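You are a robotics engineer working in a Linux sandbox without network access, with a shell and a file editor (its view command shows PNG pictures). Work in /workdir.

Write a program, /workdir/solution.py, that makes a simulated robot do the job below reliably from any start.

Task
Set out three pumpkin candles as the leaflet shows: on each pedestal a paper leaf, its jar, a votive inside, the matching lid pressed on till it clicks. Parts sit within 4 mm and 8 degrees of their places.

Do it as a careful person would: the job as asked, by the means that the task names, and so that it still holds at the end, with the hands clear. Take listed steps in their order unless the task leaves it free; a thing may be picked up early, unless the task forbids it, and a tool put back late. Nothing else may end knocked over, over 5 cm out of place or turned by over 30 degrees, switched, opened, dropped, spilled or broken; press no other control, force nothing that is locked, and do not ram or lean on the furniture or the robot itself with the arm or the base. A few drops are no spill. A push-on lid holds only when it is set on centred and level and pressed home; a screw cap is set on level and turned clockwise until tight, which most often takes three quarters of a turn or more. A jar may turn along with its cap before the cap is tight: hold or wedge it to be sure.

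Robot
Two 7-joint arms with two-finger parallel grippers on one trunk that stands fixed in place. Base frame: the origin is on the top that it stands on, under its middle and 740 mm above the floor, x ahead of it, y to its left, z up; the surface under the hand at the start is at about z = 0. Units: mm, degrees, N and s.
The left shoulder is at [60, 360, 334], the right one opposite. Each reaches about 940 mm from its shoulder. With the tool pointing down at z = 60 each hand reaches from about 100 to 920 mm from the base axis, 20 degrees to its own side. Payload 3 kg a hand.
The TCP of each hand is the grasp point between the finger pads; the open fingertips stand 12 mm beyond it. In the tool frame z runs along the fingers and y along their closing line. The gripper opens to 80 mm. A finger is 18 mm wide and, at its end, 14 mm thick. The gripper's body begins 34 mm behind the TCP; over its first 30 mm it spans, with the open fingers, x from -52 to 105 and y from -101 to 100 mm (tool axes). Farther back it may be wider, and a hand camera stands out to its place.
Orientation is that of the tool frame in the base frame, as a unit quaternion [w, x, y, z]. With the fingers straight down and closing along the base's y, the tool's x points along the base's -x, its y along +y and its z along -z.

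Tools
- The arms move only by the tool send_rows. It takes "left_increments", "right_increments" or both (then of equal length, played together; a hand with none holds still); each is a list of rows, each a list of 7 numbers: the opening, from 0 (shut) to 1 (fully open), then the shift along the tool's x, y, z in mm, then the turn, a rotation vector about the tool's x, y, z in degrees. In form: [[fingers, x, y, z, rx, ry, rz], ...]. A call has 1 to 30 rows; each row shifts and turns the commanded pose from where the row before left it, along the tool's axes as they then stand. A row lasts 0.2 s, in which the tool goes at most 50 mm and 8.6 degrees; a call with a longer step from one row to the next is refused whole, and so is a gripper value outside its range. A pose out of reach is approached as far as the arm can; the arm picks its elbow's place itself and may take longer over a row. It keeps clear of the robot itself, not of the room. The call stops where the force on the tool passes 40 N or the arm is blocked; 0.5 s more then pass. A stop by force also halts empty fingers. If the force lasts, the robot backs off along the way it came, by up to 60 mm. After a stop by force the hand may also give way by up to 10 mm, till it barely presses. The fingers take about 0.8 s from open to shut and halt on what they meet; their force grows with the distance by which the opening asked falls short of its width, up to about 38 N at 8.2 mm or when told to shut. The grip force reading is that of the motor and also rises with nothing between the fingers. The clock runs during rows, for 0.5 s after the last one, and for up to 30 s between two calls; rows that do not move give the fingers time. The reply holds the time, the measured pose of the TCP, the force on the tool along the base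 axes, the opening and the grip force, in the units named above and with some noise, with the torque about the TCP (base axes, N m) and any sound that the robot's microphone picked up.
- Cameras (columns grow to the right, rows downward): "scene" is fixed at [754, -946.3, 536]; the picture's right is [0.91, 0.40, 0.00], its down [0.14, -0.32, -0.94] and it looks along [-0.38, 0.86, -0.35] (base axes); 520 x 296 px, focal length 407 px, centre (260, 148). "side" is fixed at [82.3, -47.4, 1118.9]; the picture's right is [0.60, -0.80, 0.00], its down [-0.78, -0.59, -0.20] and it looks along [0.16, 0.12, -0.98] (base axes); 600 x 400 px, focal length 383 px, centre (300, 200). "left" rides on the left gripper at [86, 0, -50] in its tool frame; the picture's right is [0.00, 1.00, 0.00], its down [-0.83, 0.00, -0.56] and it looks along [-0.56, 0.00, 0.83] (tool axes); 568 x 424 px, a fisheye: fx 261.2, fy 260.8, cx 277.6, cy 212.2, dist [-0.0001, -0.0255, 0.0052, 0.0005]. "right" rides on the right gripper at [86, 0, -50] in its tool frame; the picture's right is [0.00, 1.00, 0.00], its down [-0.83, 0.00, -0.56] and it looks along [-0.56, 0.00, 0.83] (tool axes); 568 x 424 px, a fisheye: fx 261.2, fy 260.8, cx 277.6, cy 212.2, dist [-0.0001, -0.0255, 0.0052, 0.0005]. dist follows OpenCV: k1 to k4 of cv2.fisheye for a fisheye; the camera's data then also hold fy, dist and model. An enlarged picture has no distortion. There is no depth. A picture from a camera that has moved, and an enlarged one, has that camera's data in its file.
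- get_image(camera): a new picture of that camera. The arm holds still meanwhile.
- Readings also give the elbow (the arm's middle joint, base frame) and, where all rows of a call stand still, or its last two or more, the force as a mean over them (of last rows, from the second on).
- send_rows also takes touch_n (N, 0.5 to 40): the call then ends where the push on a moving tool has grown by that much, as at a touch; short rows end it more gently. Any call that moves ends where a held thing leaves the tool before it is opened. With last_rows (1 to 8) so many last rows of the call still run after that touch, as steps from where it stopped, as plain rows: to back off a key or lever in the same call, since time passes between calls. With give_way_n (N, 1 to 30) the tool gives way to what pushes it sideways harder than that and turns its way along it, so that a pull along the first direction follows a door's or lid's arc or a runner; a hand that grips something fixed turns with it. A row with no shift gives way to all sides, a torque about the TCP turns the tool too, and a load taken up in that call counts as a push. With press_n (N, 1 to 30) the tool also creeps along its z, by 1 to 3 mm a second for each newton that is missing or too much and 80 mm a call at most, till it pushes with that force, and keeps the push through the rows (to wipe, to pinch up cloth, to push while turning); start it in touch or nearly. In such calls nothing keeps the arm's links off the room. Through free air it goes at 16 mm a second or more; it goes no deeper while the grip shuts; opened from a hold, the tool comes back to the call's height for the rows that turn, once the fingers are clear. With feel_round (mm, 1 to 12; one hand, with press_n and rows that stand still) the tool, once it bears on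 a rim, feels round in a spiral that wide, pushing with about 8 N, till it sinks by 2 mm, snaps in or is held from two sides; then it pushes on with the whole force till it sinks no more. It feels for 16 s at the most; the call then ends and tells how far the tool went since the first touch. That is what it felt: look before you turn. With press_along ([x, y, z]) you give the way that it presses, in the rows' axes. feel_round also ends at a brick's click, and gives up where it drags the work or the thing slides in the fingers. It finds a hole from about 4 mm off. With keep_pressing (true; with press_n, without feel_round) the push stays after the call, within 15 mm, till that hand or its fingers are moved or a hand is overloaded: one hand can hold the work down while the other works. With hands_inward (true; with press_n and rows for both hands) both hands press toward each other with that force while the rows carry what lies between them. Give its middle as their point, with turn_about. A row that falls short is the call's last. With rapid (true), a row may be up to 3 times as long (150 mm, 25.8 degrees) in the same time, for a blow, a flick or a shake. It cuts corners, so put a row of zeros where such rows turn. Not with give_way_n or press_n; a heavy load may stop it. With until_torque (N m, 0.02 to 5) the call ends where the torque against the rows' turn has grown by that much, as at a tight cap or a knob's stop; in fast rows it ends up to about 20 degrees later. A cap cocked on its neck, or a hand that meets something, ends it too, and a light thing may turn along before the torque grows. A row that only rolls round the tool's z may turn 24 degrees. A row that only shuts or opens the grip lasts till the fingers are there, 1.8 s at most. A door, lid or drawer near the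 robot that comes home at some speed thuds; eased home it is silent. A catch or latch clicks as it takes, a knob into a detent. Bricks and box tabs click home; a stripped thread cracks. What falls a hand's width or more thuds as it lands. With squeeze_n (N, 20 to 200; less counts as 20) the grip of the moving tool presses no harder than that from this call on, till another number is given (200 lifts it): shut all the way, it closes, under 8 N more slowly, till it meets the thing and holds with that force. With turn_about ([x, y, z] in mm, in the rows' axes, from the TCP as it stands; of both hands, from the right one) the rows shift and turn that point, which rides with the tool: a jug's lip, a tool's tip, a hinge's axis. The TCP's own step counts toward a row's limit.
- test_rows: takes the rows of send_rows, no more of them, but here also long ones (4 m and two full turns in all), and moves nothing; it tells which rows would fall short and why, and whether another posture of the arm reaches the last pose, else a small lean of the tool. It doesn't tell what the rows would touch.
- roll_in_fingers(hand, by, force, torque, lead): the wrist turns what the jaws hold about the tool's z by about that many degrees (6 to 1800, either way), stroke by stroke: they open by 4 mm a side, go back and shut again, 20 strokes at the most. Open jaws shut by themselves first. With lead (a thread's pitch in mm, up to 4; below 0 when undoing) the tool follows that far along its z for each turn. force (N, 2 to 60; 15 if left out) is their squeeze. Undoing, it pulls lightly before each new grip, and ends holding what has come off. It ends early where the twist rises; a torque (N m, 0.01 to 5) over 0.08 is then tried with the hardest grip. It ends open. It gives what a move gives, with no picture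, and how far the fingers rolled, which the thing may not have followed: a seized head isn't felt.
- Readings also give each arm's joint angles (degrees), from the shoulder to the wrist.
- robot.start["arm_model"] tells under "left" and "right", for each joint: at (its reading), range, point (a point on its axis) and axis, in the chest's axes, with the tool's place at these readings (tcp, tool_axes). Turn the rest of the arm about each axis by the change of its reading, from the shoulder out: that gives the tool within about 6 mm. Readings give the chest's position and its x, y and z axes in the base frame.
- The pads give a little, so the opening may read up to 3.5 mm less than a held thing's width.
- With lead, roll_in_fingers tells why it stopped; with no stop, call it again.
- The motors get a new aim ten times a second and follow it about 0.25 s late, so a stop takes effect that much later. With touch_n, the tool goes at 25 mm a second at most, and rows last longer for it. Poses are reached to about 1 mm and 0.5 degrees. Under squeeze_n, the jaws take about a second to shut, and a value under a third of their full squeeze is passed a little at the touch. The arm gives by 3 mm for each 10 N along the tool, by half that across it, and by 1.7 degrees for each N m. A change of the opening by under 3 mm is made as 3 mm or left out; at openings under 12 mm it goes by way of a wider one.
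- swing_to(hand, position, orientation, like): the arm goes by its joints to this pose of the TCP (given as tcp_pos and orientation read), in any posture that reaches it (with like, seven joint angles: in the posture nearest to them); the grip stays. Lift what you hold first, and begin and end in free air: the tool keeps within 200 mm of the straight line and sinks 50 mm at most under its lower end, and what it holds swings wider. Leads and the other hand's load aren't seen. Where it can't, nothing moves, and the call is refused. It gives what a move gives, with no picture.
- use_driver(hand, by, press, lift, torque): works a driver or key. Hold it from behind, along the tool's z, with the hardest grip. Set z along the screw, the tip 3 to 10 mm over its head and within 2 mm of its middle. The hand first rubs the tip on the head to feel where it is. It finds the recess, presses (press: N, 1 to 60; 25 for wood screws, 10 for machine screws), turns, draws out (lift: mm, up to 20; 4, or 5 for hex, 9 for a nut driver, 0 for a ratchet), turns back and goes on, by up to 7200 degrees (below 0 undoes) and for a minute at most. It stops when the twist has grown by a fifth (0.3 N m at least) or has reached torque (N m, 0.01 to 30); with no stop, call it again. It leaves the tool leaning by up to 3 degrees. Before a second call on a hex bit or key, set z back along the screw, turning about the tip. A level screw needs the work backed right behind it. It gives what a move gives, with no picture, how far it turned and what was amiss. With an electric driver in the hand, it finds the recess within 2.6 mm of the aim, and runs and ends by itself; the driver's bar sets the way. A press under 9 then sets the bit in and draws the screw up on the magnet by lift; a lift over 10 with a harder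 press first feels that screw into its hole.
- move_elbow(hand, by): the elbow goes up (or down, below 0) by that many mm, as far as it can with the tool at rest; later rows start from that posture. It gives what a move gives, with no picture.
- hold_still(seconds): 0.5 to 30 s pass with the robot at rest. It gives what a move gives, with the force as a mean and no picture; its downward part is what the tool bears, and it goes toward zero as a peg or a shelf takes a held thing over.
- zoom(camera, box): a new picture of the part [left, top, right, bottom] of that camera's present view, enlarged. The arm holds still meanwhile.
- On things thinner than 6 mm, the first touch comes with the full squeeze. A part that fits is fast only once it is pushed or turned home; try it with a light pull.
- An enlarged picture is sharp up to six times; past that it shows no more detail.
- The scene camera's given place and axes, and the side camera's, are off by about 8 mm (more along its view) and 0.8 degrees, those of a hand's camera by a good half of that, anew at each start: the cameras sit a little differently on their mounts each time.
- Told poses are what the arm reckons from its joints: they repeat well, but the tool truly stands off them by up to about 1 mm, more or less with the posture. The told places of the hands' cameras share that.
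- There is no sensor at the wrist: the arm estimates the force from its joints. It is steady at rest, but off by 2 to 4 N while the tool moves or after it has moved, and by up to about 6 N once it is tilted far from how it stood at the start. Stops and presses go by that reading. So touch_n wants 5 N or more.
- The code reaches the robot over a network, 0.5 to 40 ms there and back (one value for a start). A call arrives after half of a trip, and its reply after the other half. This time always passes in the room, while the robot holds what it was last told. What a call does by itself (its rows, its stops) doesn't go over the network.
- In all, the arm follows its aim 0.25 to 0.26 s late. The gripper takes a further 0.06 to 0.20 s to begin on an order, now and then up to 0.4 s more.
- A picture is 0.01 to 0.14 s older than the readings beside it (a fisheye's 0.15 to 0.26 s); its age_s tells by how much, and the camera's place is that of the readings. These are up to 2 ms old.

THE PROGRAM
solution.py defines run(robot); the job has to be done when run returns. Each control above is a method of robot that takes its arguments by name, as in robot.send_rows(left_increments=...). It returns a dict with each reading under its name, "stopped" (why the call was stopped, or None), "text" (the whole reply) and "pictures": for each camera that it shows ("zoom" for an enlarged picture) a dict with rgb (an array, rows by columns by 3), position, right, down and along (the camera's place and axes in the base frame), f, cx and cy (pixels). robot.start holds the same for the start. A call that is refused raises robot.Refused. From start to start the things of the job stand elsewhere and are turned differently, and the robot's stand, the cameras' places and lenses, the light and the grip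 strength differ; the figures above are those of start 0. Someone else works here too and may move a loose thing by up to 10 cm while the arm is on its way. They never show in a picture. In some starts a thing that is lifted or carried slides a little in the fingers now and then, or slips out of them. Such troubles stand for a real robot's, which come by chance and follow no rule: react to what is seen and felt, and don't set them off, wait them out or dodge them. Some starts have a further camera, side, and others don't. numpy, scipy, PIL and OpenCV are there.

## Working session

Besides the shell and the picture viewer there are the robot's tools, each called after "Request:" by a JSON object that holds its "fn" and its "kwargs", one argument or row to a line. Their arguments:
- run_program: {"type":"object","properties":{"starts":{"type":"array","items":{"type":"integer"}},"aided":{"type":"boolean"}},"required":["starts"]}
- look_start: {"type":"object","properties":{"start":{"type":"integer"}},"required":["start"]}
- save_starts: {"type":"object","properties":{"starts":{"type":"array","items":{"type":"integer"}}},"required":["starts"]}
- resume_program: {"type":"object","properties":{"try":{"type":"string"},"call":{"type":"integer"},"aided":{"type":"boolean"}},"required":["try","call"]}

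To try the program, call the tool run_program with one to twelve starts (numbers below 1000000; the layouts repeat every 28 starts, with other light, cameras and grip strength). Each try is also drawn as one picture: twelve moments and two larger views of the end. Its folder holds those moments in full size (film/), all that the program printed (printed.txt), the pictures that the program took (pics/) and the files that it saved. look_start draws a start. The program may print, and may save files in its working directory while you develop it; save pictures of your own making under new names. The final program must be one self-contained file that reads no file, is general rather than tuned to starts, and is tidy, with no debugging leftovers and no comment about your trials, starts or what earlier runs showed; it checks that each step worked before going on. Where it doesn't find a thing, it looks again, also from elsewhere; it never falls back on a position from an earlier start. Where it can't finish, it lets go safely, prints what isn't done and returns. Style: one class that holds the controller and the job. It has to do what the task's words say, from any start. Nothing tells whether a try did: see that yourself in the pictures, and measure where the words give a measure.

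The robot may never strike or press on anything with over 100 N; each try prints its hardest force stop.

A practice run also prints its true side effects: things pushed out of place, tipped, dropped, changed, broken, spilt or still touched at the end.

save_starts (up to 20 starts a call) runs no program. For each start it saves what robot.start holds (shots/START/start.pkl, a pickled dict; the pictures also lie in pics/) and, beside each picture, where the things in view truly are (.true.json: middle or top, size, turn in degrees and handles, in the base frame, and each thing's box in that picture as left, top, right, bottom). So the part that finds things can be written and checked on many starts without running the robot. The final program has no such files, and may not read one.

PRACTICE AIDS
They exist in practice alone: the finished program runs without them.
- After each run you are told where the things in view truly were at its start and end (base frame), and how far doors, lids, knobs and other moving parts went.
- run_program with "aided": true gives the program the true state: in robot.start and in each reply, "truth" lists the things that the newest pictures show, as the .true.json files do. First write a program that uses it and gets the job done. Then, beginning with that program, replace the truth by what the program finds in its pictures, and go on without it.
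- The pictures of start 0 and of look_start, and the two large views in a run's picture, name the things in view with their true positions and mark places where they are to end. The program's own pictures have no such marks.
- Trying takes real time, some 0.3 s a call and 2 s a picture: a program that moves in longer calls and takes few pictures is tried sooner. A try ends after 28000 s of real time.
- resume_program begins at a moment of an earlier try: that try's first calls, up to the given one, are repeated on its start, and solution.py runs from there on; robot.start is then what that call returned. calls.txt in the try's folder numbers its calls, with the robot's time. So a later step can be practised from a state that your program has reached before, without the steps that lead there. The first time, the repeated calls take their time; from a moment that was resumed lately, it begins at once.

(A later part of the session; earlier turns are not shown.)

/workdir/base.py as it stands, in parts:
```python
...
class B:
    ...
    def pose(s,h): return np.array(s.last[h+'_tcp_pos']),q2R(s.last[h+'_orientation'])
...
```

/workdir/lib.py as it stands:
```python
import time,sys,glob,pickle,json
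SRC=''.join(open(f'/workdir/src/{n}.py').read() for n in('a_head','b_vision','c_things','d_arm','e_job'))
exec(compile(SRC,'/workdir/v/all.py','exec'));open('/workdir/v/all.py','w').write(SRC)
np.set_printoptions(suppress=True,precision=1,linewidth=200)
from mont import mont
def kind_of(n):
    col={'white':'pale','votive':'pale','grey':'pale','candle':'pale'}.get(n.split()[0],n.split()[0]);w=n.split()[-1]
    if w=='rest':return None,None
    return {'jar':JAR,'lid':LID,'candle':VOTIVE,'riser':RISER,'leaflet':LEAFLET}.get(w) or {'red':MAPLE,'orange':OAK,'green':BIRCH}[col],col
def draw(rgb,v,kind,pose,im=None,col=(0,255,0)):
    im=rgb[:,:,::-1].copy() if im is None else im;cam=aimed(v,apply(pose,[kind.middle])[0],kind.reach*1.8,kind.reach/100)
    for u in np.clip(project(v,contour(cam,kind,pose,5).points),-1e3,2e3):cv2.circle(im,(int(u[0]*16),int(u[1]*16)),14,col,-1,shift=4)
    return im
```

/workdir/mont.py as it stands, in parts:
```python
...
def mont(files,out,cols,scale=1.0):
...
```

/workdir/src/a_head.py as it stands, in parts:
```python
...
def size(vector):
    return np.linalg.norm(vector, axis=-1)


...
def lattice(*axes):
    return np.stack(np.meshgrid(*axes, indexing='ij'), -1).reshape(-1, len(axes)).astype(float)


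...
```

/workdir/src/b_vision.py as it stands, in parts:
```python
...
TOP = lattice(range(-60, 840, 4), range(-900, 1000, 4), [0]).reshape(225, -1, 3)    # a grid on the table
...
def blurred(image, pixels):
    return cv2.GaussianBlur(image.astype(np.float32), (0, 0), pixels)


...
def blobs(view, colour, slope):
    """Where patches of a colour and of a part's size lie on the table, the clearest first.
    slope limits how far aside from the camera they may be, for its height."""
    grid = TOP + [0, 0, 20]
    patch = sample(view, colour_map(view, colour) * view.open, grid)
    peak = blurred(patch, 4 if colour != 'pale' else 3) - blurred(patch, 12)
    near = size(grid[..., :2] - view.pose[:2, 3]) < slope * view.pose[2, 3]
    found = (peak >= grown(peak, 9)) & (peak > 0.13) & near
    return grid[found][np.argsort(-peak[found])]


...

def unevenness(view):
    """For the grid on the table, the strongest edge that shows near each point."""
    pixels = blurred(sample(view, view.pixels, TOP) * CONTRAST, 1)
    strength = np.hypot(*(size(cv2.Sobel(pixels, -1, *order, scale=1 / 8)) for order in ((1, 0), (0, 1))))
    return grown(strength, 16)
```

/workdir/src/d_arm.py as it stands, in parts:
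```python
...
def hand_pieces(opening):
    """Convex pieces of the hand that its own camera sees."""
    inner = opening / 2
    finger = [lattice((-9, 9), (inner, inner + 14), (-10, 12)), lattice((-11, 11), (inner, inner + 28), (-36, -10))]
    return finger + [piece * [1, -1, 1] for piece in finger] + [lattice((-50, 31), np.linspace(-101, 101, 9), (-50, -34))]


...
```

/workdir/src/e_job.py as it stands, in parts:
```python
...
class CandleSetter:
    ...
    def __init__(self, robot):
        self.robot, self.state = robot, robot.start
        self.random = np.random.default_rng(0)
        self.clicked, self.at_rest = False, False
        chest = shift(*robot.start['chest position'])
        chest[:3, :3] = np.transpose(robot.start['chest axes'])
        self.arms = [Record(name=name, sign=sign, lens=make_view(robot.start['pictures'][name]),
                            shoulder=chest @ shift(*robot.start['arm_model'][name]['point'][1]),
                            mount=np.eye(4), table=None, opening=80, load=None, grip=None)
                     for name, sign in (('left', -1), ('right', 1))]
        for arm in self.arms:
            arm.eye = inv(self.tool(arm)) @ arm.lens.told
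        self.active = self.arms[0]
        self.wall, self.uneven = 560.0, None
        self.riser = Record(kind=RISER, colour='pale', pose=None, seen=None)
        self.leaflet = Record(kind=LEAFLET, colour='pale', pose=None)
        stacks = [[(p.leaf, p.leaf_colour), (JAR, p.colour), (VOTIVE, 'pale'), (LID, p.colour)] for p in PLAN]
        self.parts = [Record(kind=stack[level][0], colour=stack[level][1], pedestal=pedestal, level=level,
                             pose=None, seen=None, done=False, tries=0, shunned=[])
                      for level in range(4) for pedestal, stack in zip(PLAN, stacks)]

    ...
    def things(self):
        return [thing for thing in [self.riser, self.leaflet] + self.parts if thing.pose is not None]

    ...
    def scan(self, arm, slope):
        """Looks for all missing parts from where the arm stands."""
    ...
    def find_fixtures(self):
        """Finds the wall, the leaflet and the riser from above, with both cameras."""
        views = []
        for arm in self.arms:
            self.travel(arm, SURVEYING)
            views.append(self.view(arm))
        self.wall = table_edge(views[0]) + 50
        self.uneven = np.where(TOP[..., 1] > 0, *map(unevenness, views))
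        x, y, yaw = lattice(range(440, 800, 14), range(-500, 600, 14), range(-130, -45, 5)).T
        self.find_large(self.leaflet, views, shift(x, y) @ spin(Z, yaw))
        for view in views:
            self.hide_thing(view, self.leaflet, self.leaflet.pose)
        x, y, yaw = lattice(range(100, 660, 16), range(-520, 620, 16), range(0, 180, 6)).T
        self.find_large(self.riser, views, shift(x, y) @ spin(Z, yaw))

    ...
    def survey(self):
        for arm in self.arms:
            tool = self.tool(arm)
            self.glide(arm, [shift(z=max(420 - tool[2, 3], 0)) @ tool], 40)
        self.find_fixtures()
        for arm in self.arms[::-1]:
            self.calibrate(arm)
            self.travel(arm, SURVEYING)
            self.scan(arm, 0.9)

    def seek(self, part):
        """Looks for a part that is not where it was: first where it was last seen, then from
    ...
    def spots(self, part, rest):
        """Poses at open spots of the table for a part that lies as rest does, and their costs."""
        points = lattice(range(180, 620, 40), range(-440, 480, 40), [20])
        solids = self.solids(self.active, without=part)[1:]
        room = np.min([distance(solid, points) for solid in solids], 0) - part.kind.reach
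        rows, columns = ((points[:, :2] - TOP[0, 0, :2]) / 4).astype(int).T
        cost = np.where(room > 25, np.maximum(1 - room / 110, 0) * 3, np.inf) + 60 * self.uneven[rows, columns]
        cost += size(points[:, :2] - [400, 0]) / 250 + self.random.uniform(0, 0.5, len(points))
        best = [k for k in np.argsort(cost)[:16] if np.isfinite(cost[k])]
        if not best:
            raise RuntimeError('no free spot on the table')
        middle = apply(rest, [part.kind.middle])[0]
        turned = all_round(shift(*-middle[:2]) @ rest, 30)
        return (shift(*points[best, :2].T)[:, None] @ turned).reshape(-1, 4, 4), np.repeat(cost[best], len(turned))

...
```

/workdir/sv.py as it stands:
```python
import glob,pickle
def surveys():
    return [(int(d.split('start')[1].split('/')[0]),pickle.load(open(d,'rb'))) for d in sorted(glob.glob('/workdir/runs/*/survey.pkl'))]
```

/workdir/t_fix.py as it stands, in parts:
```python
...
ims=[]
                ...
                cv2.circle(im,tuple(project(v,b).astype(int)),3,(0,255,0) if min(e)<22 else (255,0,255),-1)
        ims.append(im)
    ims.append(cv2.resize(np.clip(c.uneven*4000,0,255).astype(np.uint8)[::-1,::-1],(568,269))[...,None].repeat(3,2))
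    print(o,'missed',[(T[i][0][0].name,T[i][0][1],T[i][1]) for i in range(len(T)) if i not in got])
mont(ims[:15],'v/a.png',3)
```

View /workdir/v/a.png

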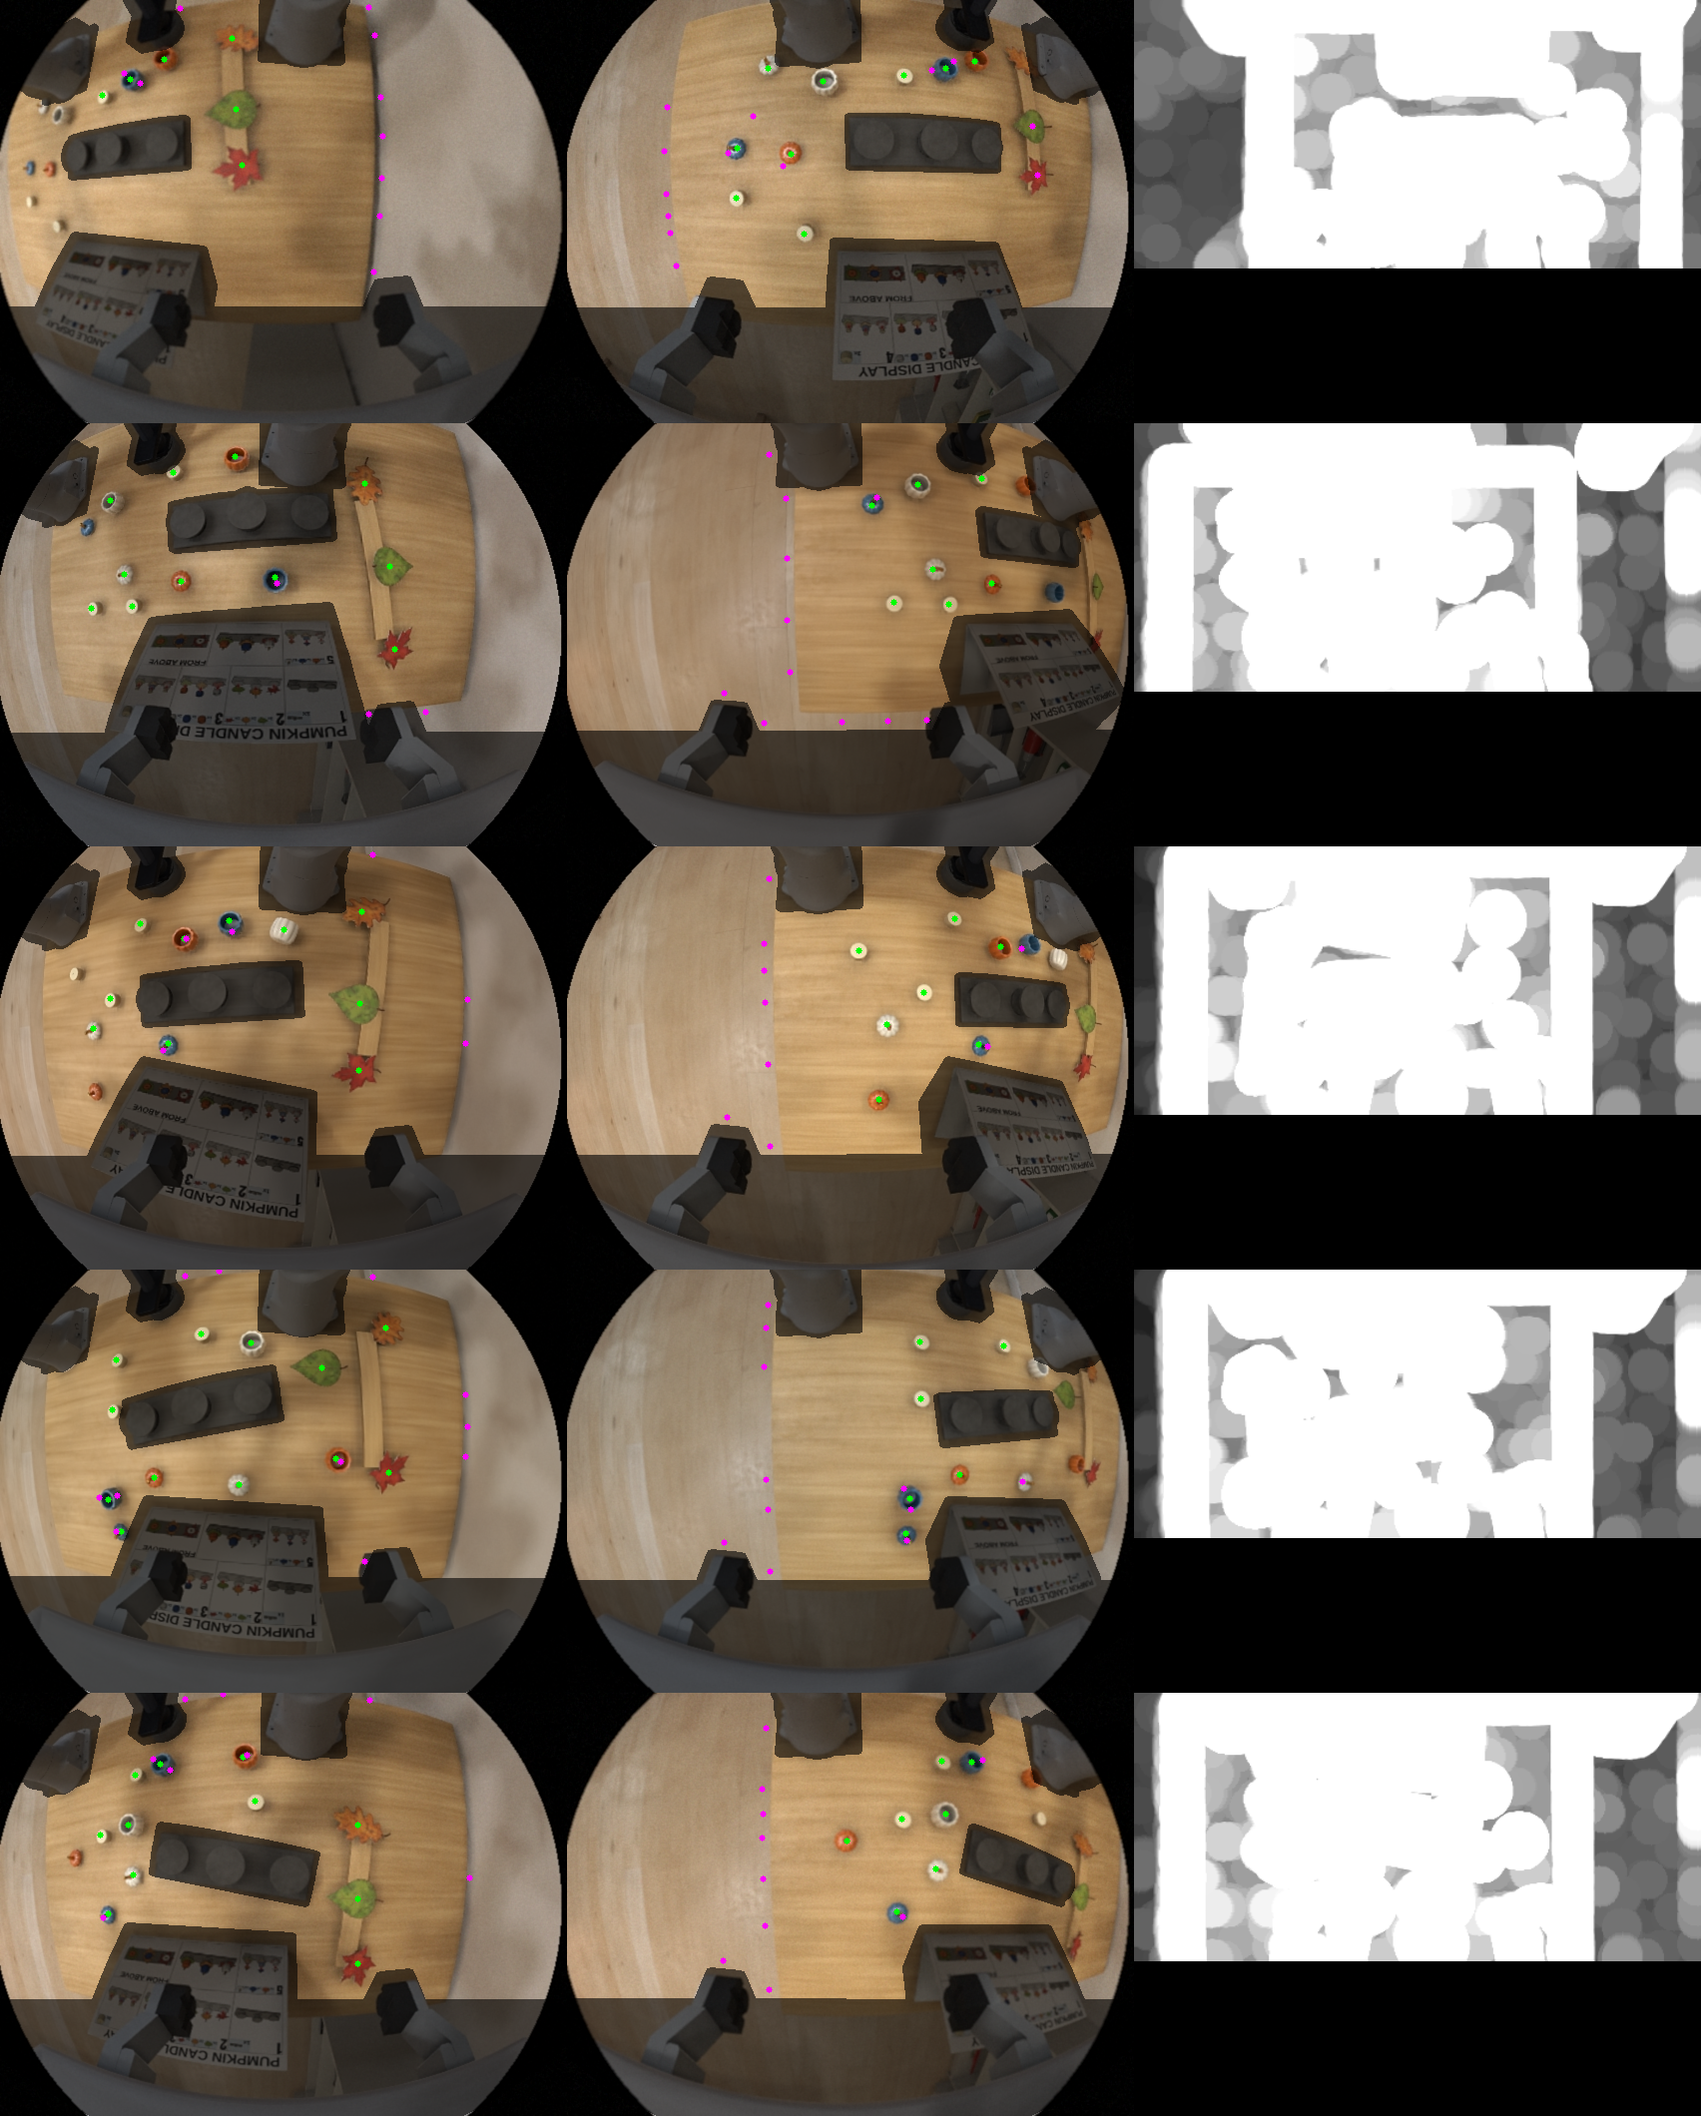

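```bash
cd /workdir && python - <<'E'
def sub(f,a,b,n=1):
    s=open(f).read();assert s.count(a)>=1,(f,a);open(f,'w').write(s.replace(a,b))
V,A,J='src/b_vision.py','src/d_arm.py','src/e_job.py'
s=open(V).read();i=s.index('def unevenness');open(V,'w').write(s[:i])
sub(V,'''    peak = blurred(patch, 4 if colour != 'pale' else 3) - blurred(patch, 12)
''','''    peak = blurred(patch, 3 if colour == 'pale' else 6) - 1.6 * blurred(patch, 16)
''')
sub(V,"(peak > 0.13)","(peak > 0.1)")
sub(A,'''    return finger + [piece * [1, -1, 1] for piece in finger] + [lattice((-50, 31), np.linspace(-101, 101, 9), (-50, -34))]
''','''    body = [lattice((-50, 31), (y, y + 17), (-50, -34)) for y in range(-102, 102, 17)]
    return finger + [piece * [1, -1, 1] for piece in finger] + body
''')
sub(J,"        self.wall, self.uneven = 560.0, None\n","        self.wall, self.raised = 560.0, []\n")
sub(J,"        self.uneven = np.where(TOP[..., 1] > 0, *map(unevenness, views))\n","")
sub(J,'''        rows, columns = ((points[:, :2] - TOP[0, 0, :2]) / 4).astype(int).T
        cost = np.where(room > 25, np.maximum(1 - room / 110, 0) * 3, np.inf) + 60 * self.uneven[rows, columns]
''','''        cost = np.where(room > 25, np.maximum(1 - room / 110, 0) * 3, np.inf)
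        for place in self.raised:
            cost += 4 * np.maximum(1 - size(points - place) / 300, 0)
''')
sub(J,'''            self.scan(arm, 0.9)
''','''            self.scan(arm, 0.9)
        self.raised = [part.pose[:3, 3] for part in self.things() if part.pose[2, 3] > 5]
''')
s=open('t_fix.py').read()
s=s.replace("    ims.append(cv2.resize(np.clip(c.uneven*4000,0,255).astype(np.uint8)[::-1,::-1],(568,269))[...,None].repeat(3,2))\n","")
s=s.replace("        ims.append(im)\n","        ims.append(draw(None,v,LEAFLET,c.leaflet.pose,im))\n").replace("mont(ims[:15],'v/a.png',3)","mont([ims[i] for i in(0,1,2,3,16,17)],'v/a.png',2,1.5)")
open('t_fix.py','w').write(s)
E
python t_fix.py
```

```text
10 t1.7 wall 586.0 | riser [-1.   5.4] -0.2 | leaflet [2.  1.4] -1.6 left: + + + ++ +xxxxxx right: ~ ~ ++ +++ +++++xxxxxxx missed []
19 t1.7 wall 922.0 | riser [-5.4 -3.5] 0.3 | leaflet [-13.3  -6.9] 3.2 left: + + + +++ ++++x+xxx right:   + + +++++xxx missed []
4 t1.6 wall 874.0 | riser [-1.   8.9] 0.5 | leaflet [-0.2 -0.3] 0.3 left: + + ++ ++ ++++xxxxxx right:   + ++ ++++xxxxx missed []
28 t1.6 wall 874.0 | riser [4.2 0.6] 0.4 | leaflet [-5.3  1.6] 0.6 left: + + ++ +++ +++++xxxxxxxxxx right:   ++ + ~+++xxxxx missed []
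31 t1.6 wall 882.0 | riser [-1.2  4.6] -2.6 | leaflet [-4.3  7.3] 0.9 left: + + ++ ++ +++++xxxxxxxxx right:   ++ + ++++xxxxx missed []
34 t1.6 wall 586.0 | riser [4.  0.4] -0.4 | leaflet [ 5.5 -4.8] -0.1 left: + + + ++ +++xxxxxx right: +  ++ +++ +++++xxxxxxxxxxxx missed []
35 t1.6 wall 582.0 | riser [-2.3  0.1] -0.5 | leaflet [-4.6 -0.5] -0.3 left: + +  ++ ++xxxx right:  + ++ +++ +++++xxxxxxxxxx missed []
37 t1.5 wall 922.0 | riser [ 1.8 -2.2] 0.2 | leaflet [2.1 4.3] 0.8 left: + + ++ +++ ++++xxx right:   ++ + ~+++xxxx missed []
39 t1.6 wall 782.0 | riser [-5.6  3. ] 0.2 | leaflet [0.5 8.5] 2.5 left: + + +~ +~+ ++++xxxxxxxxxxx right: ~  ++ + +++++xxxxxx missed []
40 t1.7 wall 870.0 | riser [ 0.4 -2.3] -0.6 | leaflet [-2.4 -0.8] 0.5 left: + + ++ +++ ++++xxxxxxxx right:   + ++ ++++xxxx missed []
43 t1.8 wall 922.0 | riser [-7.2 -2.2] 0.2 | leaflet [-5.5  1.7] 1.2 left: + + + +++ +++++xxxxx right:   ++ + ~++xxxxx missed []
45 t1.7 wall 930.0 | riser [ 3.9 -1.3] -0.9 | leaflet [-0.9 -2.8] 1.4 left: + + ++ +++ +x++++xxxxxxx right:   + + ++++xxxxxxx missed []
48 t1.6 wall 866.0 | riser [-3.7 -3.9] 0.4 | leaflet [-2.1 -2.8] -0.2 left: + + ++ +++ ++++x+xxxxxxxxxx right:   ++ + ++++xxxxxx missed []
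51 t1.5 wall 582.0 | riser [-14.9  -1.7] -179.9 | leaflet [-8.9  7.1] 0.1 left: + + + ++ +++xxxxx right:   ++ ++ +++++xxxxxxx missed []
54 t1.5 wall 870.0 | riser [-2.9 13.3] -0.8 | leaflet [-0.3  1. ] -0.3 left: + + ++ +++ +++++xxxxxxxxx right:   + ~+ +++++xxx missed []
```

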